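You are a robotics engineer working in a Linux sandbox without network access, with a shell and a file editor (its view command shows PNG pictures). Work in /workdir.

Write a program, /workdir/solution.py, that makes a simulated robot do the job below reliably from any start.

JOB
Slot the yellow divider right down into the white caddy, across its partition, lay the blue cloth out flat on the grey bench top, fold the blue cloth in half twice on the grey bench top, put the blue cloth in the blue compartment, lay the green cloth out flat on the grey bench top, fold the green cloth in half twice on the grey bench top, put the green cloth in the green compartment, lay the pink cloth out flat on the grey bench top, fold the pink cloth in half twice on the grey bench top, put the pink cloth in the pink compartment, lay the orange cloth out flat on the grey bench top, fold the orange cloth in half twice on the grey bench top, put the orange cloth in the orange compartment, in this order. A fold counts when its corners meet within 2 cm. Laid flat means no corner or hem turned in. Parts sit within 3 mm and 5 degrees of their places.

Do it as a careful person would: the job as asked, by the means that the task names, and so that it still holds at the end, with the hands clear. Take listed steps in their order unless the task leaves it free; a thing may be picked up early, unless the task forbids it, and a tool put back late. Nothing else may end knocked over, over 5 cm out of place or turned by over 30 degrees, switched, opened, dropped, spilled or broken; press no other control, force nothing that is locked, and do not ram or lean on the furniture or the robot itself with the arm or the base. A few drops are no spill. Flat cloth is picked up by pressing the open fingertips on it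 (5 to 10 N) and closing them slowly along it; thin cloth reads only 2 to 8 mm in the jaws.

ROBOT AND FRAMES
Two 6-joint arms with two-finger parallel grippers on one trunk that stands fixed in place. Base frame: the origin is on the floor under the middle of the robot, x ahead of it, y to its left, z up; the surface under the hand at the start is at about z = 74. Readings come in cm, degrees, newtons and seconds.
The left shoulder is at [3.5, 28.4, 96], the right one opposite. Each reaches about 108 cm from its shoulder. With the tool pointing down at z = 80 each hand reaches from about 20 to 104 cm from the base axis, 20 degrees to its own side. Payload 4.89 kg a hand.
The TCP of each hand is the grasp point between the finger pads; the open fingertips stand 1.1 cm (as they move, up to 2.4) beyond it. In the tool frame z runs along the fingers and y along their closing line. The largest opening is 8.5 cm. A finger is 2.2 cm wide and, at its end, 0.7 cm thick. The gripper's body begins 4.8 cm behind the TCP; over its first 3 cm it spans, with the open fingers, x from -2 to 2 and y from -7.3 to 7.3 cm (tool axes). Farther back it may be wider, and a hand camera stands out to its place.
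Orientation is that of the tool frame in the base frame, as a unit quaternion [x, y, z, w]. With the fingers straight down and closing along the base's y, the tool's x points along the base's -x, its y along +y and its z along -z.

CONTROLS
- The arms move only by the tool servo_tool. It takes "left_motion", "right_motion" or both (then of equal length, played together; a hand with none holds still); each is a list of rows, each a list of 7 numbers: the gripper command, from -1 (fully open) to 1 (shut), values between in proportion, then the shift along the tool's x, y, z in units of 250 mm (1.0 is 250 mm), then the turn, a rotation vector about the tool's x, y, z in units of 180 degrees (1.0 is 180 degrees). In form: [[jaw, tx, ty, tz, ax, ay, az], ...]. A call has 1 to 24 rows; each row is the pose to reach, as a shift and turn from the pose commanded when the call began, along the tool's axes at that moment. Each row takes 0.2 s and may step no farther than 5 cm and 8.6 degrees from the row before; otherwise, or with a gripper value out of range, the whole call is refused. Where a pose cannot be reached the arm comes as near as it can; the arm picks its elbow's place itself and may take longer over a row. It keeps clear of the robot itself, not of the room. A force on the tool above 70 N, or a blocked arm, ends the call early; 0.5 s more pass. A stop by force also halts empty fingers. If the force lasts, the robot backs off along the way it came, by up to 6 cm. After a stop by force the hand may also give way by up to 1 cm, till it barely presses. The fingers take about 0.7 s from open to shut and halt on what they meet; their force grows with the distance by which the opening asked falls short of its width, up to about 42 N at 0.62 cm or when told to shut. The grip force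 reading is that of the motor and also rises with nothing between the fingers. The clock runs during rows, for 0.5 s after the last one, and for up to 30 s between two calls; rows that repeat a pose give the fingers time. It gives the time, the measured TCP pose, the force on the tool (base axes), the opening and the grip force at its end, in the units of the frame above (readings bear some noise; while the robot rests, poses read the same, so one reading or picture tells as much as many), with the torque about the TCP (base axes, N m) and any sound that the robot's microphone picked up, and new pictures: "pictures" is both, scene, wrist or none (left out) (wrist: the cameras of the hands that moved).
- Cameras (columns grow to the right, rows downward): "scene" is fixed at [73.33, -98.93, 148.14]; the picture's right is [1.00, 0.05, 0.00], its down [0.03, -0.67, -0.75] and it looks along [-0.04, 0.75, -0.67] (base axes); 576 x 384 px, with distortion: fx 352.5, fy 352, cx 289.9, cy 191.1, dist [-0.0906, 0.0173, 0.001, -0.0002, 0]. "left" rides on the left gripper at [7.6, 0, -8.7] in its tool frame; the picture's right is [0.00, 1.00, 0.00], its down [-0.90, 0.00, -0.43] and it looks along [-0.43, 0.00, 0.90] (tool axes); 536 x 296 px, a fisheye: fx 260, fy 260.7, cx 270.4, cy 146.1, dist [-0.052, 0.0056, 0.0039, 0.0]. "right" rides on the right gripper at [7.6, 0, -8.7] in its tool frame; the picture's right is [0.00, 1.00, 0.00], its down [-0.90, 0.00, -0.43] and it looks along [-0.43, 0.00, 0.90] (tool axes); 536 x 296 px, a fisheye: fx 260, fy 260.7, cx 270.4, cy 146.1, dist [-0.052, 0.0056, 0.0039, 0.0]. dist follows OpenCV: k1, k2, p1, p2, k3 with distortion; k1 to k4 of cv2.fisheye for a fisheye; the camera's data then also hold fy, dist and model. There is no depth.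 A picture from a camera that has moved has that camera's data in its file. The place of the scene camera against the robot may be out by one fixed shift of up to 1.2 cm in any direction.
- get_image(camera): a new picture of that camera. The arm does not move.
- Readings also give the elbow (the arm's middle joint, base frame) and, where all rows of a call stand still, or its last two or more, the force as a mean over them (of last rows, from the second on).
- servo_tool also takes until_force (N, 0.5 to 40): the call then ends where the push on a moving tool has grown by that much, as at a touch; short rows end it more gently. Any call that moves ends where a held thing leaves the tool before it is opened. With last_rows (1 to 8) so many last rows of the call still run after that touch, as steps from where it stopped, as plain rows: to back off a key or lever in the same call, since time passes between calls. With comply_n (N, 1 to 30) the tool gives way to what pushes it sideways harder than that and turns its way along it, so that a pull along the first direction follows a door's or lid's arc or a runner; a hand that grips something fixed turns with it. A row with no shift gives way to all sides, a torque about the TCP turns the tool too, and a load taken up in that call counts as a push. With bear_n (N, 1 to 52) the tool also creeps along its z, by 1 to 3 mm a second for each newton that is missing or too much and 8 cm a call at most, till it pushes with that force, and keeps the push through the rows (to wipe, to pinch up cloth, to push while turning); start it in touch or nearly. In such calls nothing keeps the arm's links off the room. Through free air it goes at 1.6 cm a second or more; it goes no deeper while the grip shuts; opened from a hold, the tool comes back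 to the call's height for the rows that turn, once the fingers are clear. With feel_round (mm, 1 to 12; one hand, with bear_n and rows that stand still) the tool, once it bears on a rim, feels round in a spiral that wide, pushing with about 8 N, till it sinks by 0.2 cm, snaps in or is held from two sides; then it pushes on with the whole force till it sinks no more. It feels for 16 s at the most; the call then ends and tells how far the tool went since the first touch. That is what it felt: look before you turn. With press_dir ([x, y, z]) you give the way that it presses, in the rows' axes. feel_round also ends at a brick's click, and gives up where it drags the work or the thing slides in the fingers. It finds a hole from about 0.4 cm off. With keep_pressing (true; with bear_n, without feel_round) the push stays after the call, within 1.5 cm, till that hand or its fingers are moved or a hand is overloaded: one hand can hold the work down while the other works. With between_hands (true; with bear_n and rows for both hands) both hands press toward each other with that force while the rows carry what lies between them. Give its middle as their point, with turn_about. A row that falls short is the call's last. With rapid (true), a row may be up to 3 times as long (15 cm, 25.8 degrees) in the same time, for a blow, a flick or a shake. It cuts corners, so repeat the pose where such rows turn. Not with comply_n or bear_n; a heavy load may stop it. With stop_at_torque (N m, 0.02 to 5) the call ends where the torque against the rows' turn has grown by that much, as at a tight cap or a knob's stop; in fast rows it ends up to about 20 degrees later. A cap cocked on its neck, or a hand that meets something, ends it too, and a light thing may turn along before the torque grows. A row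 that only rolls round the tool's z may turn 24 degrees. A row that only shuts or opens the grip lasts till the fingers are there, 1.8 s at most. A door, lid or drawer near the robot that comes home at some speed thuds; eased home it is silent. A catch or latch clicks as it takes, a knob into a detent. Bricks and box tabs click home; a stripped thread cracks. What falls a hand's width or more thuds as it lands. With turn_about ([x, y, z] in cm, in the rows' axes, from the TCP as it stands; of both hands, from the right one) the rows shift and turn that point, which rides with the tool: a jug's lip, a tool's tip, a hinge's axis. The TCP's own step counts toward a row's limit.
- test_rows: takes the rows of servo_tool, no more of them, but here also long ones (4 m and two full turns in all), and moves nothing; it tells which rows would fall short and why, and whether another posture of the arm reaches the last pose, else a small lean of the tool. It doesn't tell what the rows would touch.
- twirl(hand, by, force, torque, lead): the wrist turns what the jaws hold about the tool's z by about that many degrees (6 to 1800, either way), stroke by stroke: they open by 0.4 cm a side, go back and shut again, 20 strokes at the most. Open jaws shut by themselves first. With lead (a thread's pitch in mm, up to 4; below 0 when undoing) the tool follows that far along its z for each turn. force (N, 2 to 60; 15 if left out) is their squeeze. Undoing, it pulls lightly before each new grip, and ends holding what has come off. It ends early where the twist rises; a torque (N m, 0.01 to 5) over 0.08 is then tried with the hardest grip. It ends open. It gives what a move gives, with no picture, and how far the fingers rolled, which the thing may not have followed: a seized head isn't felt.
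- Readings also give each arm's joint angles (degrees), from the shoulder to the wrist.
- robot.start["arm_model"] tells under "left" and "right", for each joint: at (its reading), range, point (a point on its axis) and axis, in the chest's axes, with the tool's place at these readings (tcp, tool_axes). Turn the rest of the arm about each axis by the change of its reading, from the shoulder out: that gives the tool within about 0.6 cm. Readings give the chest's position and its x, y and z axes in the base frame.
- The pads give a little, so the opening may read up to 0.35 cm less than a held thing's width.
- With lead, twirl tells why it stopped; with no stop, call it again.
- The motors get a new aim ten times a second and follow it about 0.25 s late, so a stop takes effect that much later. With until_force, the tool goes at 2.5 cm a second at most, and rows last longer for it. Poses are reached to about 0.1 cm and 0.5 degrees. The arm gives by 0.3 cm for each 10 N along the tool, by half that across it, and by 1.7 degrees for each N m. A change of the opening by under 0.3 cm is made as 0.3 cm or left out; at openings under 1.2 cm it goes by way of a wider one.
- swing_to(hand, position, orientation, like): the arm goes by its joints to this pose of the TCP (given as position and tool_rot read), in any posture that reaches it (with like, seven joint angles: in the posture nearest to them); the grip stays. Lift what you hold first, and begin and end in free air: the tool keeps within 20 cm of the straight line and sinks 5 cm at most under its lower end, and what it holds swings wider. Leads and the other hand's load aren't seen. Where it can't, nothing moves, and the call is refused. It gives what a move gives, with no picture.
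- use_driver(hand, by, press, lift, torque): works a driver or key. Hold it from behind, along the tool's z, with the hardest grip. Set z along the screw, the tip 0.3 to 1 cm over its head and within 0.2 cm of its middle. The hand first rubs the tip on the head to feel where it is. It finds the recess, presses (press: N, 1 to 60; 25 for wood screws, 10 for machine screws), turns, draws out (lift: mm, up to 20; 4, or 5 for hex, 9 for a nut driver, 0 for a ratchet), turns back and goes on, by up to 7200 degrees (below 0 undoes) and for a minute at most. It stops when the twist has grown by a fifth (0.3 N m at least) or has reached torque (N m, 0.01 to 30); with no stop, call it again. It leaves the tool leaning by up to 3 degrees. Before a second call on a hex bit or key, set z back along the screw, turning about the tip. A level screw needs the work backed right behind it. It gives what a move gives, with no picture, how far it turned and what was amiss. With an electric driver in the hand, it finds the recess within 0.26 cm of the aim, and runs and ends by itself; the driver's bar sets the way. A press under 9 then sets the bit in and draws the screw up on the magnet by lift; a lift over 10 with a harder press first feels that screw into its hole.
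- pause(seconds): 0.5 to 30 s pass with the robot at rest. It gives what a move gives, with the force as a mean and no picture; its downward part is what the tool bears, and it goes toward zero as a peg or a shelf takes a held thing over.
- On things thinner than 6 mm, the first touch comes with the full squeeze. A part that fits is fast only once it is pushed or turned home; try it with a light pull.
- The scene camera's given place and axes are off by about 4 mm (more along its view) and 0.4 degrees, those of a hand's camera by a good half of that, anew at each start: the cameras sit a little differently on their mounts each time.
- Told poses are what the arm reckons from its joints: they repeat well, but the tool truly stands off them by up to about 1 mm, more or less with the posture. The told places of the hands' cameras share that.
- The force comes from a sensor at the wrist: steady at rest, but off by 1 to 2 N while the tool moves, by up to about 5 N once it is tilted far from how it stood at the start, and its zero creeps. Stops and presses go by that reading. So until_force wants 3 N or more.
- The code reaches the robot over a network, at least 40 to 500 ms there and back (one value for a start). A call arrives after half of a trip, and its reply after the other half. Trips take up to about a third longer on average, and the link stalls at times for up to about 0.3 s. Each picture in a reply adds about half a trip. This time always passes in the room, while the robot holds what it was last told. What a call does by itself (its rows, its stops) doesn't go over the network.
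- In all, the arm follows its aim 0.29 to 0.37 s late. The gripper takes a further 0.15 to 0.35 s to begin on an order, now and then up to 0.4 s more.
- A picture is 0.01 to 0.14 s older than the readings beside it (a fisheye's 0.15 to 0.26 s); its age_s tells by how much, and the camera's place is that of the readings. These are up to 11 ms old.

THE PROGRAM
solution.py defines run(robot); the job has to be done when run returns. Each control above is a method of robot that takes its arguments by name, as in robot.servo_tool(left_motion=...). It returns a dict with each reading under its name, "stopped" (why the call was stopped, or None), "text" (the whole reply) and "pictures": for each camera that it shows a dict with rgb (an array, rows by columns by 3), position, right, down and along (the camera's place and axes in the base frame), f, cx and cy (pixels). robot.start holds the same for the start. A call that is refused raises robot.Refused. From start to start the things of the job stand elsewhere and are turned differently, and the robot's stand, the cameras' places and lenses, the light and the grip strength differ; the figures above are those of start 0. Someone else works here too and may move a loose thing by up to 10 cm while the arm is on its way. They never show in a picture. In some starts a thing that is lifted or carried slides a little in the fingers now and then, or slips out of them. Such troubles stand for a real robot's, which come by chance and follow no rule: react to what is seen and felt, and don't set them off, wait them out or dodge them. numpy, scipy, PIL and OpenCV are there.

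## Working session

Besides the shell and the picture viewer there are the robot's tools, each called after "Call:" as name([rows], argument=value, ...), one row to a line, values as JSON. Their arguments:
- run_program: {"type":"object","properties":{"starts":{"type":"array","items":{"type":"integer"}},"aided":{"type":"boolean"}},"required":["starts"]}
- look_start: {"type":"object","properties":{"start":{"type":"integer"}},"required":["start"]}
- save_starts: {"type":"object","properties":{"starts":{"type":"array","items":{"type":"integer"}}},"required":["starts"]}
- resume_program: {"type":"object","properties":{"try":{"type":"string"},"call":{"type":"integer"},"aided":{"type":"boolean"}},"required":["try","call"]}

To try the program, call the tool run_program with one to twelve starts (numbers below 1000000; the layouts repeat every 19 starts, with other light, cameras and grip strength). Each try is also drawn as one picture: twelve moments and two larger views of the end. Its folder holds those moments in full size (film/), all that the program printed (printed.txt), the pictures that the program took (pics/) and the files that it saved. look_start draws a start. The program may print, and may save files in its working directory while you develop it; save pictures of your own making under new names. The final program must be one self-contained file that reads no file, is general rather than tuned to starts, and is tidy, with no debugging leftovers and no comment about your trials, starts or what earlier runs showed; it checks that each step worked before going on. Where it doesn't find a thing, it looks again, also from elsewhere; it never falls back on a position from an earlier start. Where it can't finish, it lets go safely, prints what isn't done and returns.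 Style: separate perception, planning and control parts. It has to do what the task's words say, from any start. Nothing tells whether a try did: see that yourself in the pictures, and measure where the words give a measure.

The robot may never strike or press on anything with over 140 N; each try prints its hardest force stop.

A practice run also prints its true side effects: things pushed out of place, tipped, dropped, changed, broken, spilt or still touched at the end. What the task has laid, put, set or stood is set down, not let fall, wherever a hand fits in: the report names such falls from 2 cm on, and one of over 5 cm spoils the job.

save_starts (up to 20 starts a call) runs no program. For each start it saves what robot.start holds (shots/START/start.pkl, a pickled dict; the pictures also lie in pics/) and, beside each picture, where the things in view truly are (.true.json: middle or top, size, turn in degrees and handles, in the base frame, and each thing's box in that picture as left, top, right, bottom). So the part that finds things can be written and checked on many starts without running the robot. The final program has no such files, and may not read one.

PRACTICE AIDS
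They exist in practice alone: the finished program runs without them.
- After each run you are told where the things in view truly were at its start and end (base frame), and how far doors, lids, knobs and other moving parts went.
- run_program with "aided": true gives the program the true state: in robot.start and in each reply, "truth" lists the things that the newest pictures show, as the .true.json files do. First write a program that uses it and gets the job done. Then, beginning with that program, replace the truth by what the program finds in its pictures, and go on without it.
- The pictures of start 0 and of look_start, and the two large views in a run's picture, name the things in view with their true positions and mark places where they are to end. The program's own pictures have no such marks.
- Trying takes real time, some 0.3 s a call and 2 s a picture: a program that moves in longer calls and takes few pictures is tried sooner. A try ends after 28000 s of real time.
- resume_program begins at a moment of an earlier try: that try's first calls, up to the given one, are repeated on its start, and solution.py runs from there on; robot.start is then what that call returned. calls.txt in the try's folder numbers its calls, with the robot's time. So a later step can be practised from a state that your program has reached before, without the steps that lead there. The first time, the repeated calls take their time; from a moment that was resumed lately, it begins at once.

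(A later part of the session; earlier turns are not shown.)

```bash
cd /workdir && cat src/p0_head.py src/p1_percep.py
```

```text
"""Slots the divider into the caddy, then lays out, folds and puts away four cloths.

Parts: geometry, perception, planning, control and the job itself. Units: cm, degrees, newtons.
"""
import itertools
from dataclasses import dataclass, replace

import cv2
import numpy as np
from scipy import ndimage
from scipy.optimize import least_squares
from scipy.spatial.transform import Rotation

HANDS = ("left", "right")
SIDE = {"left": 1.0, "right": -1.0}
OTHER = {"left": "right", "right": "left"}
CLOTHS = ("blue", "green", "pink", "orange")

NOMINAL_BENCH_Z = 74.0
FULL_OPENING = 8.5
FINGERTIP = 2.4  # how far the shut fingertips stand beyond the TCP

# The caddy in its own frame, whose x runs along the divider's slot.
CADDY_SIDE, CADDY_HEIGHT, CADDY_FLOOR = 34.0, 4.0, 0.4
LABEL_SIDE = 12.8
LABELS = {"blue": (-8.4, 8.4), "green": (-8.4, -8.4), "pink": (8.4, 8.4), "orange": (8.4, -8.4)}
DIVIDER_SIZE = np.array([33.0, 0.4, 5.2])
CLOTH_SIDE = 25.5


class Trouble(Exception):
    """A step did not go as planned."""


# ======================================================================================
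# Geometry
# ======================================================================================

def turn(axis, degrees):
    return Rotation.from_euler(axis, degrees, degrees=True).as_matrix()


def norm(v):
    return np.linalg.norm(v, axis=-1)


def unit(v):
    v = np.asarray(v, float)
    return v / (norm(v)[..., None] + 1e-12)


def heading(v):
    return float(np.degrees(np.arctan2(v[1], v[0])))


def direction(degrees):
    return np.array([np.cos(np.radians(degrees)), np.sin(np.radians(degrees))])


def leftward(v):
    return np.stack([-v[..., 1], v[..., 0]], -1)


def cross(a, b):
    return a[..., 0] * b[..., 1] - a[..., 1] * b[..., 0]


def wrap(angle, period=360.0, about=0.0):
    return (angle - about + period / 2) % period - period / 2 + about


def at_height(xy, z):
    xy = np.asarray(xy, float)[..., :2]
    return np.concatenate([xy, np.full(xy.shape[:-1] + (1,), z)], -1)


def rectangle(centre, yaw, length, width):
    """The corners of a rectangle, anticlockwise."""
    u = direction(yaw)
    signs = np.array([[1, 1], [-1, 1], [-1, -1], [1, -1]]) / 2
    return np.asarray(centre)[:2] + (signs * [length, width]) @ np.array([u, leftward(u)])


# ======================================================================================
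# Perception
# ======================================================================================

# Hue, hue tolerance, least saturation and least brightness of each colour, with the bench balanced to white.
COLOURS = {"blue": (222, 17, 0.3, 0.42), "green": (135, 35, 0.17, 0.17), "pink": (336, 22, 0.17, 0.25),
           "orange": (17, 13, 0.33, 0.3), "yellow": (43, 11, 0.38, 0.17)}


class View:
    """One picture together with the model of its camera."""

    def __init__(self, picture, tint, mount_error=None):
        self.data = picture
        self.place(np.zeros(6) if mount_error is None else mount_error)
        rgb = picture["rgb"].astype(np.float32) / np.float32(tint)
        hsv = cv2.cvtColor(cv2.GaussianBlur(rgb, (0, 0), 1.0), cv2.COLOR_RGB2HSV)
        grey = hsv[..., 2][hsv[..., 1] < 0.12]
        self.rgb = rgb / np.float32(max(np.percentile(grey, 90), 40.0) if grey.size else 180.0)

    @staticmethod
    def tint_of(picture):
        """The camera's colour cast, taken from the bright colourless surfaces."""
        rgb = cv2.GaussianBlur(picture["rgb"].astype(np.float32), (0, 0), 1.5).reshape(-1, 3)
        pale = rgb[(np.ptp(rgb, axis=1) < 0.28 * rgb.max(1)) & (rgb.max(1) < 250)]
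        bright = pale[pale.sum(1) >= np.percentile(pale.sum(1), 80)]
        return np.median(bright / bright.mean(1, keepdims=True), axis=0)

    def place(self, mount_error):
        """Sets the camera's pose: the told one, shifted and turned in the camera's own axes."""
        axes = np.array([self.data[key] for key in ("right", "down", "along")], float)
        self.position = np.asarray(self.data["position"], float) + mount_error[:3] @ axes
        self.axes = Rotation.from_rotvec(mount_error[3:], degrees=True).as_matrix() @ axes

    def project(self, points):
        d = self.data
        k = d["dist"]
        q = (np.asarray(points, float) - self.position) @ self.axes.T
        radius = np.hypot(q[..., 0], q[..., 1]) + 1e-9
        angle = np.arctan2(radius, q[..., 2])
        if d["model"] == "fisheye":
            bent = angle * np.polyval([k[3], k[2], k[1], k[0], 1], angle ** 2)
        else:
            plain = np.tan(np.minimum(angle, 1.2))
            bent = plain * np.polyval([k[4], k[1], k[0], 1], plain ** 2)
        return q[..., :2] * (bent / radius)[..., None] * [d["f"], d["fy"]] + [d["cx"], d["cy"]]

    def sees(self, pixels, margin=2):
        rows, columns = self.rgb.shape[:2]
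        inside = np.all((pixels >= margin) & (pixels <= [columns - 1 - margin, rows - 1 - margin]), -1)
        if self.data["model"] == "fisheye":
            inside &= norm(pixels - [self.data["cx"], self.data["cy"]]) < columns / 2 - 8
        return inside

    def behind_fingers(self, pixels):
        """Which pixels of a hand's camera the wide open fingers cover."""
        u, v = np.moveaxis((pixels - [self.data["cx"], self.data["cy"]]) / self.data["f"], -1, 0)
        covered = (v > 0.5) | (v > 0.11) & (abs(u) > 0.28) & (abs(u) < 0.25 + 1.8 * v)
        return covered & (self.data["model"] == "fisheye")

    def sample(self, pixels):
        pixels = pixels.astype(np.float32)
        return cv2.remap(self.rgb, pixels[..., 0], pixels[..., 1], cv2.INTER_LINEAR)


def has_colour(hsv, colour):
    hue, tolerance, saturation, brightness = COLOURS[colour]
    return (abs(wrap(hsv[..., 0] - hue)) < tolerance) & (hsv[..., 1] > saturation) & (hsv[..., 2] > brightness)


class TopView:
    """A picture redrawn on a level plane; the first index runs along x, the second along y."""

    def __init__(self, view, z, centre, half, cell):
        self.cell = cell
        self.origin = np.asarray(centre, float)[:2] - half
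        steps = np.arange(int(round(2 * half / cell)) + 1) * cell
        self.xy = self.origin + np.stack(np.meshgrid(steps, steps, indexing="ij"), -1)
        pixels = view.project(at_height(self.xy, z))
        self.seen = view.sees(pixels) & ~view.behind_fingers(pixels)
        self.rgb = cv2.GaussianBlur(view.sample(pixels), (0, 0), 0.8) * view.sees(pixels)[..., None]
        self.hsv = cv2.cvtColor(self.rgb, cv2.COLOR_RGB2HSV)

    def mask(self, colour):
        return has_colour(self.hsv, colour)

    def read(self, layer, points):
        index = np.moveaxis((np.asarray(points) - self.origin) / self.cell, -1, 0)
        return ndimage.map_coordinates(layer.astype(np.float32), index, order=1)

    def filled(self, polygon):
        points = np.round((polygon - self.origin) / self.cell).astype(np.int32)[:, ::-1]
        return cv2.fillPoly(np.zeros(self.seen.shape, np.uint8), [points.copy()], 1) > 0

    def outlines(self, mask, least_area):
        """The outlines of a mask's patches in the base frame: anticlockwise, the largest first."""
        contours, _ = cv2.findContours(mask.astype(np.uint8), cv2.RETR_EXTERNAL, cv2.CHAIN_APPROX_NONE)
        found = [self.origin + c[:, 0, ::-1] * self.cell for c in contours
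                 if cv2.contourArea(c) * self.cell ** 2 >= least_area]
        return sorted((p if area(p) > 0 else p[::-1] for p in found), key=area, reverse=True)


def area(polygon):
    return float(cross(polygon, np.roll(polygon, -1, 0)).sum() / 2)


def centroid(polygon):
    following = np.roll(polygon, -1, 0)
    return ((polygon + following) * cross(polygon, following)[:, None]).sum(0) / (6 * area(polygon))


def bounding_box(points):
    """Middle, yaw of the long side, length and width of the smallest rectangle round the points."""
    centre, (a, b), yaw = cv2.minAreaRect(np.asarray(points, np.float32))
    return np.array(centre), (yaw if a >= b else yaw + 90), max(a, b), min(a, b)


def depth_inside(polygon, point):
    return cv2.pointPolygonTest(np.asarray(polygon, np.float32), (float(point[0]), float(point[1])), True)


# ---- the caddy and the divider ---------------------------------------------------------

@dataclass
class Placed:
    """Where a rigid thing stands: its reference point and its turn about the vertical."""
    position: np.ndarray
    yaw: float

    def to_base(self, points):
        return self.position + np.asarray(points, float) @ turn("z", self.yaw).T


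def spot_caddy(view, bench_z):
    """Finds the caddy roughly from the pattern of its labels; the position is that of its floor."""
    top = TopView(view, bench_z + CADDY_FLOOR, (65, 0), 90, 0.4)
    patches = []
    for colour in LABELS:
        for outline in top.outlines(top.mask(colour), 70):
            middle, _, length, width = bounding_box(outline)
            if 10 < length < 15 and width > 8:
                patches.append((colour, middle))
    for count in (4, 3):
        for chosen in itertools.combinations(patches, count):
            if len({colour for colour, _ in chosen}) < count:
                continue
            model = np.array([LABELS[colour] for colour, _ in chosen])
            seen = np.array([middle for _, middle in chosen])
            a, b = model - model.mean(0), seen - seen.mean(0)
            yaw = heading([(a * b).sum(), cross(a, b).sum()])
            offsets = seen - model @ turn("z", yaw)[:2, :2].T
            if norm(offsets - offsets.mean(0)).max() < 2.0:
                return Placed(at_height(offsets.mean(0), bench_z + CADDY_FLOOR), yaw)
    return None


def find_edges(view, points, outward, colour, reach, by_colour):
    """Looks across the expected rim of a coloured thing for the place where it borders on grey.

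    Gives which of the points have such an edge, the edges' pixels and their normals in the picture.
    """
    pixels = view.project(points)
    steps = np.arange(-reach - 4, reach + 4.01, 0.25)
    along = np.array([-1.0, 0.0, 1.0])[:, None, None, None] * leftward(outward)[:, None]
    grid = pixels[:, None] + steps[:, None] * outward[:, None] + along
    rgb = np.mean([view.sample(g) for g in grid], axis=0)
    hsv = cv2.cvtColor(rgb, cv2.COLOR_RGB2HSV)
    coloured = has_colour(hsv, colour)
    grey = (hsv[..., 1] < 0.2) & (hsv[..., 2] > 0.35)
    signal = rgb[..., 1] - rgb[..., 2] if by_colour else -rgb[..., 1]
    found, edges = [], []
    for i in np.flatnonzero(view.sees(grid[1]).all(1)):
        ends = 16 + np.flatnonzero(coloured[i, 16:-17] & ~coloured[i, 17:-16])
        if len(ends) == 0:
            continue
        k = ends[-1]
        if coloured[i, k - 15:k - 3].all() and grey[i, k + 10:k + 16].all():
            inner, outer = signal[i, k - 15:k - 9].mean(), signal[i, k + 10:k + 16].mean()
            if inner - outer > 0.08:
                covered = (signal[i, k - 9:k + 10] - outer) / (inner - outer)
                found.append(i)
                edges.append(pixels[i] + (steps[k - 9] + 0.25 * (covered.sum() - 0.5)) * outward[i])
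    return np.array(found, int), np.reshape(edges, (-1, 2)), outward[found]


def rim_edges(view, placed, rim, colour, reach, by_colour=False):
    """Edge measurements along a closed rim that is given by its corners in a thing's own frame."""
    points, tangents = [], []
    for a, b in zip(rim, np.roll(rim, -1, 0)):
        for t in np.arange(0.7, norm(b - a) - 0.6, 0.5):
            points.append(a + t * unit(b - a))
            tangents.append(unit(b - a))
    points = np.array(points)
    pixels = view.project(placed.to_base(points))
    outward = leftward(unit(view.project(placed.to_base(points + 0.1 * np.array(tangents))) - pixels))
    outward *= -np.sign(area(view.project(placed.to_base(rim))))
    found, edges, normals = find_edges(view, placed.to_base(points), outward, colour, reach, by_colour)
    return view, points[found], edges, normals


def edge_misfit(measurements, placed):
    return np.concatenate([((view.project(placed.to_base(points)) - edges) * normals).sum(1)
                           for view, points, edges, normals in measurements])


def measure_caddy(views, caddy, calibrate=False):
    """Fits the labels' edges. Gives the caddy's pose and, if asked, the camera's error on its mount."""
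    rims = {colour: at_height(rectangle(middle, 0, LABEL_SIDE, LABEL_SIDE), 0) for colour, middle in LABELS.items()}
    first = np.r_[caddy.position, caddy.yaw, 0.0, np.zeros(6 if calibrate else 0)]
    leeway = np.r_[50, 50, 5 if calibrate else 0.01, 50, 1, [0.3] * (len(first) - 5)]

    def misfit(x):
        for view in views if calibrate else ():
            view.place(x[5:])
        return np.r_[edge_misfit(measurements, Placed(x[:3], x[3])) + x[4], 0.3 * (x - first) / leeway]

    best = first
    for reach in (14, 5, 2):
        measurements = [rim_edges(view, Placed(best[:3], best[3]), rim, colour, reach)
                        for view in views for colour, rim in rims.items()]
        if sum(len(m[1]) for m in measurements) < 50 * len(views):
            raise Trouble("the caddy's labels are not where they were expected")
        best = least_squares(misfit, best, loss="soft_l1", f_scale=0.3).x
        residuals = misfit(best)
    if np.percentile(abs(residuals), 85) > 1.2:
        raise Trouble("the pictures of the caddy disagree")
    return Placed(best[:3], best[3]), best[5:]


BOX_CORNERS = np.array(list(itertools.product((-0.5, 0.5), repeat=3)))


def spot_divider(view, top_z):
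    """Finds the upright divider roughly; the position is that of its middle."""
    top = TopView(view, top_z, view.position, 70, 0.15)
    yellow = cv2.morphologyEx(top.mask("yellow").astype(np.uint8), cv2.MORPH_OPEN, np.ones((3, 3), np.uint8))
    for outline in top.outlines(yellow, 8):
        middle, yaw, length, width = bounding_box(outline)
        away = leftward(direction(yaw))
        away *= np.sign(away @ (middle - view.position[:2]))
        crest = outline[(outline - middle) @ away > width / 2 - 0.8]
        span = (crest - middle) @ direction(yaw)
        if abs(np.ptp(span) - DIVIDER_SIZE[0]) < 2.5:
            middle = middle + away * (width - DIVIDER_SIZE[1]) / 2 + direction(yaw) * (span.max() + span.min()) / 2
            return Placed(at_height(middle, top_z - DIVIDER_SIZE[2] / 2), yaw)
    return None


def measure_divider(views, divider):
    """Fits the divider's silhouette in several pictures."""
    corners = BOX_CORNERS * DIVIDER_SIZE
    first = np.r_[divider.position, divider.yaw, 0.0]

    def misfit(x):
        return np.r_[edge_misfit(measurements, Placed(x[:3], x[3])) + x[4], 0.3 * (x - first) / [5, 5, 1, 10, 1]]

    best = first
    for reach in (8, 3):
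        placed, measurements = Placed(best[:3], best[3]), []
        for view in views:
            rays = (placed.to_base(corners) - view.position) @ view.axes.T
            hull = cv2.convexHull(np.float32(rays[:, :2] / rays[:, 2:]), returnPoints=False)[:, 0]
            measurements.append(rim_edges(view, placed, corners[hull], "yellow", reach, by_colour=True))
        if sum(len(m[1]) for m in measurements) < 40:
            raise Trouble("the divider is not where it was expected")
        best = least_squares(misfit, best, loss="soft_l1", f_scale=0.3).x
    return Placed(best[:3], best[3])
```

```bash
cd /workdir && cat src/p2_cloth.py src/p3_plan.py
```

```text
# ---- the cloths and the room on the bench ----------------------------------------------

@dataclass
class Corner:
    """A corner of a cloth's outline."""
    tip: np.ndarray
    ahead: np.ndarray  # the way its side runs, anticlockwise round the cloth
    behind: np.ndarray  # the way its other side runs
    straight: tuple  # how far each of these two sides runs straight
    place: float  # how far along the outline it lies
    promise: float  # how much it looks like one of the cloth's own four corners, lying flat


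class Cloth:
    """A cloth's outline as seen from above."""

    STEP = 0.2

    def __init__(self, outline, top):
        self.top = top
        outline = ndimage.gaussian_filter1d(outline, 1.5, axis=0, mode="wrap")
        run = np.r_[0, np.cumsum(norm(np.roll(outline, -1, 0) - outline))]
        self.perimeter = run[-1]
        places = np.arange(0, self.perimeter, self.STEP)
        self.outline = np.stack([np.interp(places, run[:-1], c, period=self.perimeter) for c in outline.T], -1)
        self.area = area(self.outline)
        self.middle = centroid(self.outline)
        outward = -leftward(unit(np.roll(self.outline, -2, 0) - np.roll(self.outline, 2, 0)))
        self.whole = bool(top.read(top.seen, self.outline + 0.5 * outward).min() > 0.5)
        beside, beyond = (top.read(top.hsv[..., 2], self.outline + gap * outward) for gap in (0.7, 2.0))
        self.shadow = np.clip(1 - beside / (beyond + 1e-6), 0, 0.3)

    def stretch_of(self, index, start, end):
        """The indices of the outline between two distances from one of its points."""
        return (index + np.round(np.linspace(start, end, int(abs(end - start) / self.STEP) + 1) / self.STEP)
                ).astype(int) % len(self.outline)

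    def corners(self):
        reach = int(1.6 / self.STEP)
        ahead = np.roll(self.outline, -reach, 0) - self.outline
        before = self.outline - np.roll(self.outline, reach, 0)
        bend = np.degrees(np.arctan2(cross(before, ahead), (before * ahead).sum(1)))
        peaks = (bend > 30) & (bend == ndimage.maximum_filter1d(bend, 2 * reach + 1, mode="wrap"))
        return [self.corner_at(index) for index in np.flatnonzero(peaks)]

    def corner_at(self, index):
        lines, straight, roughness = [], [], 0.0
        for sense in (1, -1):
            near = self.outline[self.stretch_of(index, 0.8 * sense, 3.8 * sense)]
            point, way = fit_line(near)
            lines.append((point, way))
            roughness = max(roughness, cross(way, near - point).std())
            far = self.outline[self.stretch_of(index, 0.8 * sense, CLOTH_SIDE * sense)] - point
            astray = abs(cross(way, far)) > 0.25 + 0.08 * (far @ way)
            straight.append(0.8 + self.STEP * np.argmax(np.r_[astray, True]))
        (_, ahead), (_, behind) = lines
        angle = np.degrees(np.arctan2(cross(ahead, behind), ahead @ behind)) % 360
        tip = crossing(*lines) if 60 < angle < 135 else self.outline[index]
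        blunt = norm(tip - self.outline[index])
        shadow = self.shadow[self.stretch_of(index, -4, 4)].mean()
        doubt = (((angle - 90) / 14) ** 2 + (roughness / 0.11) ** 2 + (max(blunt - 0.4, 0) / 0.7) ** 2
                 + (max(shadow - 0.01, 0) / 0.04) ** 2 + (3 / min(straight)) ** 2)
        return Corner(tip if blunt < 1.2 else self.outline[index], ahead, behind, tuple(straight),
                      index * self.STEP, float(1 / (1 + doubt / 3) ** 2))

    def frame(self):
        """The corners, anticlockwise, of the four straight sides that fit the outline best."""
        box = rectangle(*bounding_box(self.outline))
        sides = []
        for a, b in zip(box, np.roll(box, -1, 0)):
            point, way = a, unit(b - a)
            share = (self.outline - a) @ way / norm(b - a)
            for tolerance in (1.2, 0.5, 0.3):
                near = (abs(cross(way, self.outline - point)) < tolerance) & (abs(share - 0.5) < 0.4)
                if near.sum() * self.STEP > 0.3 * norm(b - a):
                    point, way = fit_line(self.outline[near][np.argsort(share[near])])
            sides.append((point, way))
        return np.array([crossing(sides[k - 1], sides[k]) for k in range(4)])

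    def dents(self, frame):
        """Points along a frame, and how far the cloth falls short of each."""
        shares = np.linspace(0, 1, 12, endpoint=False)[:, None]
        points = np.vstack([a + shares * (b - a) for a, b in zip(frame, np.roll(frame, -1, 0))])
        return points, np.array([-depth_inside(self.outline, point) for point in points])

    def misfit(self, length, width):
        """How far the outline is from a rectangle of this size: the worst side's length and the deepest dent."""
        frame = self.frame()
        sides = norm(np.roll(frame, -1, 0) - frame)
        return float(abs(sides - [length, width] * 2).max()), float(abs(self.dents(frame)[1]).max())


def fit_line(points):
    """A point on the line through the points, and the way that they run along it."""
    middle = points.mean(0)
    way = np.linalg.svd(points - middle, full_matrices=False)[2][0]
    return middle, way if way @ (points[-1] - points[0]) >= 0 else -way


def crossing(first, second):
    (p, u), (q, v) = first, second
    return p + u * cross(q - p, v) / cross(u, v)


def find_cloth(view, colour, z, near, ignore=None):
    """The cloth of a colour near a place, or None. What lies in the polygon 'ignore' is left out."""
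    top = TopView(view, z, near, 30, 0.12)
    wanted = ~top.filled(ignore) if ignore is not None else True
    core = top.mask(colour) & wanted
    rough = top.outlines(core, 25)
    if not rough:
        return None
    patch = top.filled(rough[0])
    hue, saturation = COLOURS[colour][0], np.median(top.hsv[..., 1][patch & core])
    mask = (abs(wrap(top.hsv[..., 0] - hue)) < COLOURS[colour][1] + 4) & (top.hsv[..., 1] > 0.5 * saturation)
    mask &= ndimage.binary_dilation(patch, iterations=12) & wanted
    return Cloth(top.outlines(ndimage.binary_closing(mask | patch & ndimage.binary_erosion(patch, iterations=4),
                                                     iterations=2), 0)[0], top)


class BenchMap:
    """What covers the bench, kept up to date from the pictures."""

    CENTRE, HALF, CELL = (65.0, 0.0), 70, 0.5
    BLOCKED, BARE = -2, -1

    def __init__(self):
        steps = np.arange(int(2 * self.HALF / self.CELL) + 1) * self.CELL - self.HALF
        self.xy = self.CENTRE + np.stack(np.meshgrid(steps, steps, indexing="ij"), -1)
        self.cover = np.full(self.xy.shape[:2], self.BLOCKED)

    def update(self, view, bench_z, caddy_outline):
        top = TopView(view, bench_z, self.CENTRE, self.HALF, self.CELL)
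        seen = top.seen & (norm(self.xy - view.position[:2]) < view.position[2] - bench_z)
        cover = np.where((top.hsv[..., 1] < 0.14) & (top.hsv[..., 2] > 0.64), self.BARE, self.BLOCKED)
        for index, colour in enumerate(CLOTHS):
            cloth = ndimage.binary_opening(top.mask(colour), iterations=2)
            cover[ndimage.binary_fill_holes(ndimage.binary_dilation(cloth, iterations=2))] = index
        cover[top.filled(caddy_outline)] = self.BLOCKED
        self.cover[seen] = cover[seen]

    def place_of(self, colour):
        patches, count = ndimage.label(self.cover == CLOTHS.index(colour))
        sizes = np.bincount(patches.ravel())[1:] * self.CELL ** 2
        return self.xy[patches == 1 + np.argmax(sizes)].mean(0) if count and sizes.max() > 30 else None

    def forget(self, colour):
        self.cover[self.cover == CLOTHS.index(colour)] = self.BARE

    def hindrance(self, colour):
        """How much each cell is in this cloth's way: other cloths less so than hard things and the bench's end."""
        other_cloth = (self.cover >= 0) & (self.cover != CLOTHS.index(colour))
        return np.float32(other_cloth + 2.0 * ndimage.binary_opening(self.cover == self.BLOCKED, iterations=2))


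# ======================================================================================
# Planning
# ======================================================================================

CAMERA_IN_TOOL = np.array([7.6, 0.0, -8.7])
FINGERTIP_HALF_SIZE = np.array([1.1, 0.7])


@dataclass(frozen=True)
class Pose:
    """A pose of a hand. At yaw 0 and lean 0 the fingers point down and close along the base's y;
    a positive lean swings them away from the hand's camera."""
    position: np.ndarray
    yaw: float = 0.0
    lean: float = 0.0
    opening: float = FULL_OPENING
    roll: float = 0.0

    @property
    def axes(self):
        return turn("ZYX", [self.yaw, -self.lean, self.roll]) @ np.diag([-1.0, 1.0, -1.0])

    @property
    def xy(self):
        return self.position[:2]

    @property
    def tips(self):
        return self.position + FINGERTIP * self.axes[:, 2]

    def but(self, **changes):
        return replace(self, **changes)

    def at(self, xy=None, z=None):
        return self.but(position=at_height(self.xy if xy is None else xy, self.position[2] if z is None else z))

    def raised(self, by):
        return self.at(z=self.position[2] + by)

    def toward(self, other, share):
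        return Pose(*(a + share * (b - a) for a, b in zip(vars(self).values(), vars(other).values())))


def touching(xy, z, yaw, opening=0.0, lean=0.0, roll=0.0):
    """The pose that has the fingertips over a place, and their lowest edge, when shut, at a height."""
    pose = Pose(at_height(xy, z), yaw, lean, opening, roll)
    edge = abs(pose.axes[2, :2]) @ FINGERTIP_HALF_SIZE
    return pose.but(position=pose.position - FINGERTIP * pose.axes[:, 2]).raised(edge)


def viewpoint(xy, z, yaw=0.0, lean=-14.0):
    """The pose that puts the hand's camera over a place, which then shows clear of the fingers."""
    pose = Pose(at_height(xy, z), yaw, lean)
    return pose.but(position=pose.position - pose.axes @ CAMERA_IN_TOOL)


class Reach:
    """A simple model of the two arms: what they reach and how near they come to each other."""

    def __init__(self, start):
        self.base = {}
        for hand in HANDS:
            model = start["arm_model"][hand]
            joints = np.array(model["point"]) + start["chest position"]
            tcp = np.array(model["tcp"]) + start["chest position"]
            sideways = np.array(model["axis"][1])
            in_plane = joints - np.outer(joints @ sideways, sideways)
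            self.base[hand] = joints[0]
            self.length = norm(in_plane[3] - in_plane[1]) + norm(in_plane[4] - in_plane[3])
            self.offset = abs((joints[5] - joints[0]) @ sideways)
            self.hand_length = abs((joints[5] - tcp) @ model["axis"][6])
            self.wrist_length = abs((joints[6] - joints[5]) @ model["axis"][5])

    def wrist(self, pose):
        return pose.position - self.hand_length * pose.axes[:, 2]

    def bearing(self, hand, xy):
        """The heading of the arm's plane; the hand can turn nearly half a turn either way from it."""
        ray = np.asarray(xy)[:2] - self.base[hand][:2]
        return heading(ray) + SIDE[hand] * np.degrees(np.arcsin(min(1.0, self.offset / norm(ray))))

    def spare(self, hand, pose):
        """How much of the arm's length is left over in this pose."""
        ray = self.wrist(pose) - self.base[hand]
        forward = np.sqrt(max(norm(ray[:2]) ** 2 - self.offset ** 2, 0.0)) - self.wrist_length
        return self.length - np.hypot(forward, ray[2])

    def reaches(self, hand, pose):
        return self.spare(hand, pose) > 2.5 and abs(pose.yaw - self.bearing(hand, self.wrist(pose))) < 165

    def allows(self, poses):
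        return all(self.reaches(*item) for item in poses.items()) and (len(poses) < 2 or self.gap(poses) > 1.5)

    def passes(self, first, last):
        """Whether the arms keep clear of each other on the straight way between two pairs of poses."""
        least = min(1.5, self.gap(first) - 0.3)
        return all(self.gap({hand: first[hand].toward(last[hand], share) for hand in HANDS}) > least
                   for share in np.linspace(0.1, 1, 10))

    def drawn_in(self, hand, pose):
        """The pose, moved toward the arm's base as far as it takes to reach it with ease."""
        for _ in range(60):
            if self.spare(hand, pose) > 4:
                break
            pose = pose.at(pose.xy + unit(self.base[hand][:2] - pose.xy))
        return pose

    def balls(self, hand, pose):
        """Middles and radii of balls that cover the hand, its camera, the wrist and the forearm."""
        wrist = self.wrist(pose)
        forward = at_height(direction(self.bearing(hand, wrist)), 0)
        outward = SIDE[hand] * at_height(leftward(forward), 0)
        bend = wrist - self.wrist_length * forward
        spread = 2.0 + pose.opening / 3
        in_tool = [(0, 0, 0), (0, spread, -6), (0, -spread, -6), CAMERA_IN_TOOL, (0, 0, -12), (0, 0, -18)]
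        on_arm = [wrist, (wrist + bend) / 2, bend, bend + 6 * outward]
        on_arm += [bend + self.offset * outward - back * forward for back in (0, 8, 16)]
        middles = np.vstack([pose.position + np.array(in_tool) @ pose.axes.T, on_arm])
        return middles, np.array([1.5 + pose.opening / 2, 2.8, 2.8, 3.2, 4.8, 4.8] + [5.0] * len(on_arm))

    def gap(self, poses):
        """The least distance between the two arms."""
        (a, radii_a), (b, radii_b) = (self.balls(hand, poses[hand]) for hand in HANDS)
        return float((norm(a[:, None] - b) - radii_a[:, None] - radii_b).min())

    def rest(self, hand, bench_z):
        """A pose out of the way of the other hand and of its camera."""
        return Pose(at_height(self.base[hand][:2] + [42.0, 0.0], bench_z + 30))

    def lookout(self, hand, xy, z, yaw):
        """The pose, turned as little as may be from a yaw, from which a hand looks down on a place."""
        wished = [viewpoint(xy, z, angle) for angle in range(-120, 121, 30)]
        options = [(self.drawn_in(hand, pose), pose) for pose in wished]
        return min(((norm(pose.xy - wish.xy) + abs(pose.yaw - yaw) / 30, pose) for pose, wish in options
                    if self.reaches(hand, pose)), key=lambda option: option[0])
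```

```bash
cd /workdir && cat src/p4_clothplan.py src/p5_control.py
```

```text
# ---- handling cloth --------------------------------------------------------------------

P = dict(along=1.9, across=1.7, opening=3.2, sweep=1, tilt=40, w2=5.5, redrape=1)
IN_JAWS = 1.6  # how much of a pinched cloth is drawn up between the fingers


@dataclass(frozen=True)
class Track:
    """A straight way over a surface for one hand or two side by side, the fingers closing along it."""
    origin: np.ndarray
    way: np.ndarray
    yaws: dict
    offsets: dict = None  # how far each hand keeps to the left of the way
    leans: dict = None

    def at(self, along, height, tilt=0.0, opening=0.0):
        """The hands' poses at a point of the track; with a positive tilt the wrists go ahead."""
        poses = {}
        for hand, yaw in self.yaws.items():
            xy = self.origin[:2] + along * self.way + (self.offsets or {}).get(hand, 0) * leftward(self.way)
            roll = -tilt * np.sign(leftward(direction(yaw)) @ self.way)
            poses[hand] = touching(xy, self.origin[2] + height, yaw, opening, (self.leans or {}).get(hand, 0), roll)
        return poses

    def spanning(self, span):
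        """The track with its two hands this far apart, leaning outward where they would crowd each other."""
        sides = {hand: np.sign(offset) for hand, offset in self.offsets.items()}
        lean = np.clip(2.5 * (18 - span), 0, 20)
        return replace(self, offsets={hand: side * span / 2 for hand, side in sides.items()},
                       leans={hand: -lean * side * np.sign(direction(self.yaws[hand]) @ leftward(self.way))
                              for hand, side in sides.items()})

    def steepest(self, reach, along, wanted):
        """The largest tilt up to the wanted one that the arms reach at a point of the track."""
        return next((tilt for tilt in range(wanted, 0, -5) if reach.allows(self.at(along, 3, tilt))), 0)


@dataclass
class Spread:
    """A way to open a cloth out: where to pinch it, and along which track to lay it down again."""
    pinches: dict
    track: Track


def work_spot(bench, colour, reach, bench_z):
    """The place with the most room for the flat cloth where both hands can work on it."""
    steps = np.arange(-20, 20.1, bench.CELL)
    margin = np.maximum(abs(steps)[:, None], abs(steps)) - CLOTH_SIDE / 2
    crowding = cv2.filter2D(bench.hindrance(colour), -1, np.float32(np.exp(-np.maximum(margin - 1, 0) / 1.5)))
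    cost = crowding * bench.CELL ** 2 + 0.04 * norm(bench.xy - [55, 0]) ** 2
    for index in np.argsort(cost, axis=None)[:4000:5]:
        spot = bench.xy.reshape(-1, 2)[index]
        if reach.allows(side_by_side(spot, bench_z, -1).at(-CLOTH_SIDE / 2 - 4, CLOTH_SIDE)):
            return spot
    raise Trouble("there is no room on the bench")


def side_by_side(origin, z, sense, flips=(0, 0)):
    """The track for both hands, away from the robot (sense 1) or toward it (-1)."""
    return Track(at_height(origin, z), np.array([sense, 0.0]),
                 {hand: SIDE[hand] * (180 * flip - 90) for hand, flip in zip(HANDS, flips)},
                 {hand: SIDE[hand] * sense * 10 for hand in HANDS})


def bite(corner, forward):
    """Where to pinch beside a corner so as to hold one of its sides level.

    Gives the place, the way that side runs and the way from that side into the cloth.
    """
    side = corner.ahead if forward else corner.behind
    inward = leftward(side) if forward else -leftward(side)
    other = corner.behind if forward else corner.ahead
    narrowing = np.clip(P["across"] * (other @ side) / max(other @ inward, 0.3), -0.5, 2.5)
    return corner.tip + (P["along"] + narrowing) * side + P["across"] * inward, side, inward


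def pair_promise(cloth, first, second):
    """How likely two corners, anticlockwise in this order, are the two ends of one hem."""
    chord = second.tip - first.tip
    run = (second.place - first.place) % cloth.perimeter
    bends = [abs(wrap(heading(way) - heading(chord))) for way in (first.ahead, -second.behind)]
    doubt = (max(norm(chord) - CLOTH_SIDE - 0.5, 0) ** 2 + (max(run - CLOTH_SIDE - 1, 0) / 7) ** 2
             + (max(CLOTH_SIDE - 2 - run, 0) / 4.5) ** 2 + (max(max(bends) - 45, 0) / 30) ** 2)
    return np.sqrt(first.promise * second.promise) * np.exp(-doubt / 2) * (norm(chord) > 13)


def two_hand_spread(first, second, spot, z, reach):
    """A spread that holds the hem between two corners, or None where the arms can't."""
    bites = bite(first, True), bite(second, False)
    options = []
    for sense, flips, lean in itertools.product((1, -1), ((0, 0), (0, 1), (1, 0)), (0, 10, 18)):
        held = dict(zip(HANDS, bites[::sense]))
        chord = held["right"][0] - held["left"][0]
        swing = wrap(heading(chord) + 90)
        track = side_by_side(spot, z, sense, flips).spanning(min(norm(chord), 19))
        pinches = {}
        for (hand, (place, side, _)), flip in zip(held.items(), flips):
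            yaw = track.yaws[hand] + swing + wrap(heading(side) - heading(SIDE[hand] * chord))
            pinches[hand] = touching(place, z, yaw, P["opening"], -lean if flip else lean)
        lifted = {hand: pose.raised(10) for hand, pose in pinches.items()}
        if (abs(swing) < 125 and reach.allows(pinches) and reach.allows(lifted)
                and reach.passes(lifted, track.at(-CLOTH_SIDE / 2 - 4, CLOTH_SIDE))):
            cost = abs(swing) + 60 * sum(flips) + 2 * lean + 15 * sense - 8 * min(reach.gap(pinches), 5)
            options.append((cost, Spread(pinches, track)))
    return min(options, key=lambda option: option[0])[1] if options else None


def one_hand_spread(corner, spot, z, reach, hindrance_at):
    """A spread that hangs the cloth from one corner, or None where no arm can."""
    half = CLOTH_SIDE / np.sqrt(2)
    options = []
    for hand, forward, lean in itertools.product(HANDS, (True, False), (0, 15, -15)):
        place, side, inward = bite(corner, forward)
        for facing in (side, -side):
            pinch = touching(place, z, wrap(heading(facing), about=reach.bearing(hand, place)), P["opening"], lean)
            if not (reach.reaches(hand, pinch) and reach.reaches(hand, pinch.raised(7))):
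                continue
            for bearing, shift in itertools.product((-120, -90, -60, 60, 90, 120), (0, 5, 10)):
                middle, way = spot + [0, SIDE[hand] * shift], direction(bearing)
                yaw = wrap(pinch.yaw + bearing - heading(inward), about=reach.bearing(hand, middle))
                track = Track(at_height(middle, z), way, {hand: yaw})
                if reach.allows(track.at(-half - 3, 2 * half + 1)) and reach.allows(track.at(half + 3, 5)):
                    crowding = hindrance_at(rectangle(middle, bearing, 2 * half + 8, 18))
                    cost = (crowding + abs(yaw - pinch.yaw) / 15 + 1.5 * shift + abs(lean) + abs(abs(bearing) - 90) / 6
                            + 15 * (facing is not side) - min(corner.straight[forward], 8))
                    options.append((cost, Spread({hand: pinch}, track)))
    return min(options, key=lambda option: option[0])[1] if options else None


def plan_spread(cloth, spot, z, reach, hindrance_at, shunned):
    """Chooses the most promising way to open a cloth out, keeping off places where a pinch has failed."""
    corners = [replace(corner, promise=corner.promise * 0.3 ** sum(norm(corner.tip - place) < 5 for place in shunned))
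               for corner in cloth.corners()]
    opened = cloth.area / CLOTH_SIDE ** 2
    choices = [(pair_promise(cloth, *pair), pair) for pair in itertools.permutations(corners, 2)]
    choices += [(corner.promise * (0.4 if opened < 0.55 else 0.15) * min(norm(corner.tip - cloth.middle) / 14, 1.2),
                 (corner,)) for corner in corners]
    for promise, chosen in sorted(choices, key=lambda choice: -choice[0]):
        if len(chosen) == 2:
            spread = two_hand_spread(*chosen, spot, z, reach) if promise > 0 else None
        else:
            spread = one_hand_spread(*chosen, spot, z, reach, hindrance_at)
        if spread:
            return spread
    raise Trouble("no corner of the cloth is in reach")


def axes_of(frame, toward):
    """A frame's middle and its two midlines' half spans: first the one that runs most toward a way."""
    middles = (frame + np.roll(frame, -1, 0)) / 2 - frame.mean(0)
    k = int(np.argmax(unit(middles) @ toward))
    return frame.mean(0), middles[k], middles[(k + 1) % 4]


def first_fold(cloth, z, toward):
    """The track along which both hands, holding the flat cloth's midline, lay it down doubled."""
    middle, _, crease = axes_of(cloth.frame(), toward)
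    sense = np.sign(crease[1])
    return Track(at_height(middle, z), -leftward(unit(crease)),
                 {hand: heading(-SIDE[hand] * sense * crease) for hand in HANDS},
                 {hand: SIDE[hand] * sense * (norm(crease) - 1.9) for hand in HANDS})


def second_fold(cloth, z, hand):
    """The track along which one hand, holding the middle of the doubled cloth, lays it down doubled again."""
    middle, length, _ = axes_of(cloth.frame(), [0, SIDE[hand]])
    return Track(at_height(middle, z), unit(length), {hand: wrap(heading(length) + 90, 180)})


# ======================================================================================
# Control
# ======================================================================================

class Arms:
    """Moves the hands through poses of the base frame, and takes pictures."""

    MOST_ROWS = 24
    LEAST_OPENING = 1.4  # the fingers reach narrower openings only by a slow detour

    def __init__(self, robot):
        self.robot = robot
        self.reply = robot.start
        self.opening = {hand: self.width(hand) if self.width(hand) > 1.0 else 0.0 for hand in HANDS}
        self.tint = {}
        self.mount_error = {}

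    def width(self, hand):
        return min(self.reply[f"{hand}_gripper_width"], FULL_OPENING)

    def force(self, hand):
        return np.array(self.reply.get(f"{hand}_mean force", self.reply[f"{hand}_contact_force"]))

    def pose(self, hand):
        axes = Rotation.from_quat(self.reply[f"{hand}_tool_rot"]).as_matrix()
        yaw, pitch, roll = Rotation.from_matrix(axes @ np.diag([-1.0, 1.0, -1.0])).as_euler("ZYX", degrees=True)
        joints = self.reply[f"{hand}_joint angles"]
        yaw = wrap(yaw, about=SIDE[hand] * (joints[-1] - joints[0]))
        return Pose(np.array(self.reply[f"{hand}_position"], float), yaw, -pitch, self.opening[hand], roll)

    def poses(self, hands=HANDS):
        return {hand: self.pose(hand) for hand in hands}

    def view_of(self, camera, picture):
        if camera not in self.tint:
            self.tint[camera] = View.tint_of(picture)
        return View(picture, self.tint[camera], self.mount_error.get(camera))

    def look(self, camera):
        return self.view_of(camera, self.robot.get_image(camera=camera)["pictures"][camera])

    def jaw_command(self, opening):
        return 1 - 2 * np.clip(opening, self.LEAST_OPENING, FULL_OPENING) / FULL_OPENING if opening > 0.01 else 1.0

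    def play(self, paths, **options):
        """Plays equally long lists of poses, one row for each. Gives why it stopped, or None."""
        for hand, path in paths.items():
            now = self.pose(hand)
            options[f"{hand}_motion"] = [
                np.r_[self.jaw_command(pose.opening),
                      now.axes.T @ (pose.position - now.position) / 25.0,
                      Rotation.from_matrix(now.axes.T @ pose.axes).as_rotvec() / np.pi].tolist()
                for pose in path]
        try:
            self.reply = self.robot.servo_tool(**options)
        except self.robot.Refused as refusal:
            raise Trouble(f"a move was refused ({refusal})") from refusal
        for hand, path in paths.items():
            self.opening[hand] = path[-1].opening
        return self.reply["stopped"]

    def move(self, goals, step=4.5, least_rows=1, hold=0, **options):
        """Moves hands together along straight lines through their goals. Gives why it stopped, or None."""
        goals = {hand: goal if isinstance(goal, list) else [goal] for hand, goal in goals.items()}
        paths = {hand: [self.pose(hand)] for hand in goals}
        for leg in range(max(map(len, goals.values()))):
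            legs = {hand: (paths[hand][-1], goal[min(leg, len(goal) - 1)]) for hand, goal in goals.items()}
            rows = max(max(norm(b.position - a.position) / step,
                           np.hypot(abs(b.yaw - a.yaw) + abs(b.roll - a.roll), b.lean - a.lean) / 8.0)
                       for a, b in legs.values())
            rows = max(int(np.ceil(rows)), least_rows)
            for hand, (a, b) in legs.items():
                paths[hand] += [a.toward(b, (row + 1) / rows) for row in range(rows)]
        paths = {hand: path[1:] + path[-1:] * hold for hand, path in paths.items()}
        while any(paths.values()):
            part = {hand: path[:self.MOST_ROWS] for hand, path in paths.items()}
            stopped, done = self.play(part, **options), self.MOST_ROWS
            if stopped and "left the tool" in stopped and all(self.opening[hand] > 0 for hand in part):
                done = int(np.argmin(sum(norm([pose.position for pose in path] - self.pose(hand).position)
                                         for hand, path in part.items())))
            elif stopped:
                return stopped
            elif "bear_n" not in options and not all(self.is_at(hand, path[-1]) for hand, path in part.items()):
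                return "a hand fell short of its goal"
            paths = {hand: path[done:] for hand, path in paths.items()}
        return None

    def is_at(self, hand, goal):
        now = self.pose(hand)
        return norm(now.position - goal.position) < 1.0 and abs(now.yaw - goal.yaw) + abs(now.lean - goal.lean) < 5

    def go(self, goals, **options):
        """A move that has to reach its goals."""
        stopped = self.move(goals, **options)
        if stopped:
            raise Trouble(stopped)

    def settle(self, hand, goal):
        """Goes to a pose and takes out what error is left."""
        for _ in range(3):
            self.go({hand: goal}, hold=1)
            now = self.pose(hand)
            if norm(now.position - goal.position) < 0.025 and abs(now.yaw - goal.yaw) < 0.07:
                break

    def follow(self, stages, **options):
        """Goes through stages, each of which gives a pose for the same hands."""
        self.go({hand: [stage[hand] for stage in stages] for hand in stages[0]}, **options)

    def shut(self, hands, rows=3, **options):
        """Shuts the fingers in even steps, with the hands at rest."""
        return self.play({hand: [now.but(opening=width) for width in
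                                 (*np.linspace(now.opening, self.LEAST_OPENING, rows), 0.0, 0.0)]
                          for hand, now in self.poses(hands).items()}, **options)

    def open(self, hands, opening):
        self.play({hand: [now.but(opening=opening)] * 2 for hand, now in self.poses(hands).items()})
```

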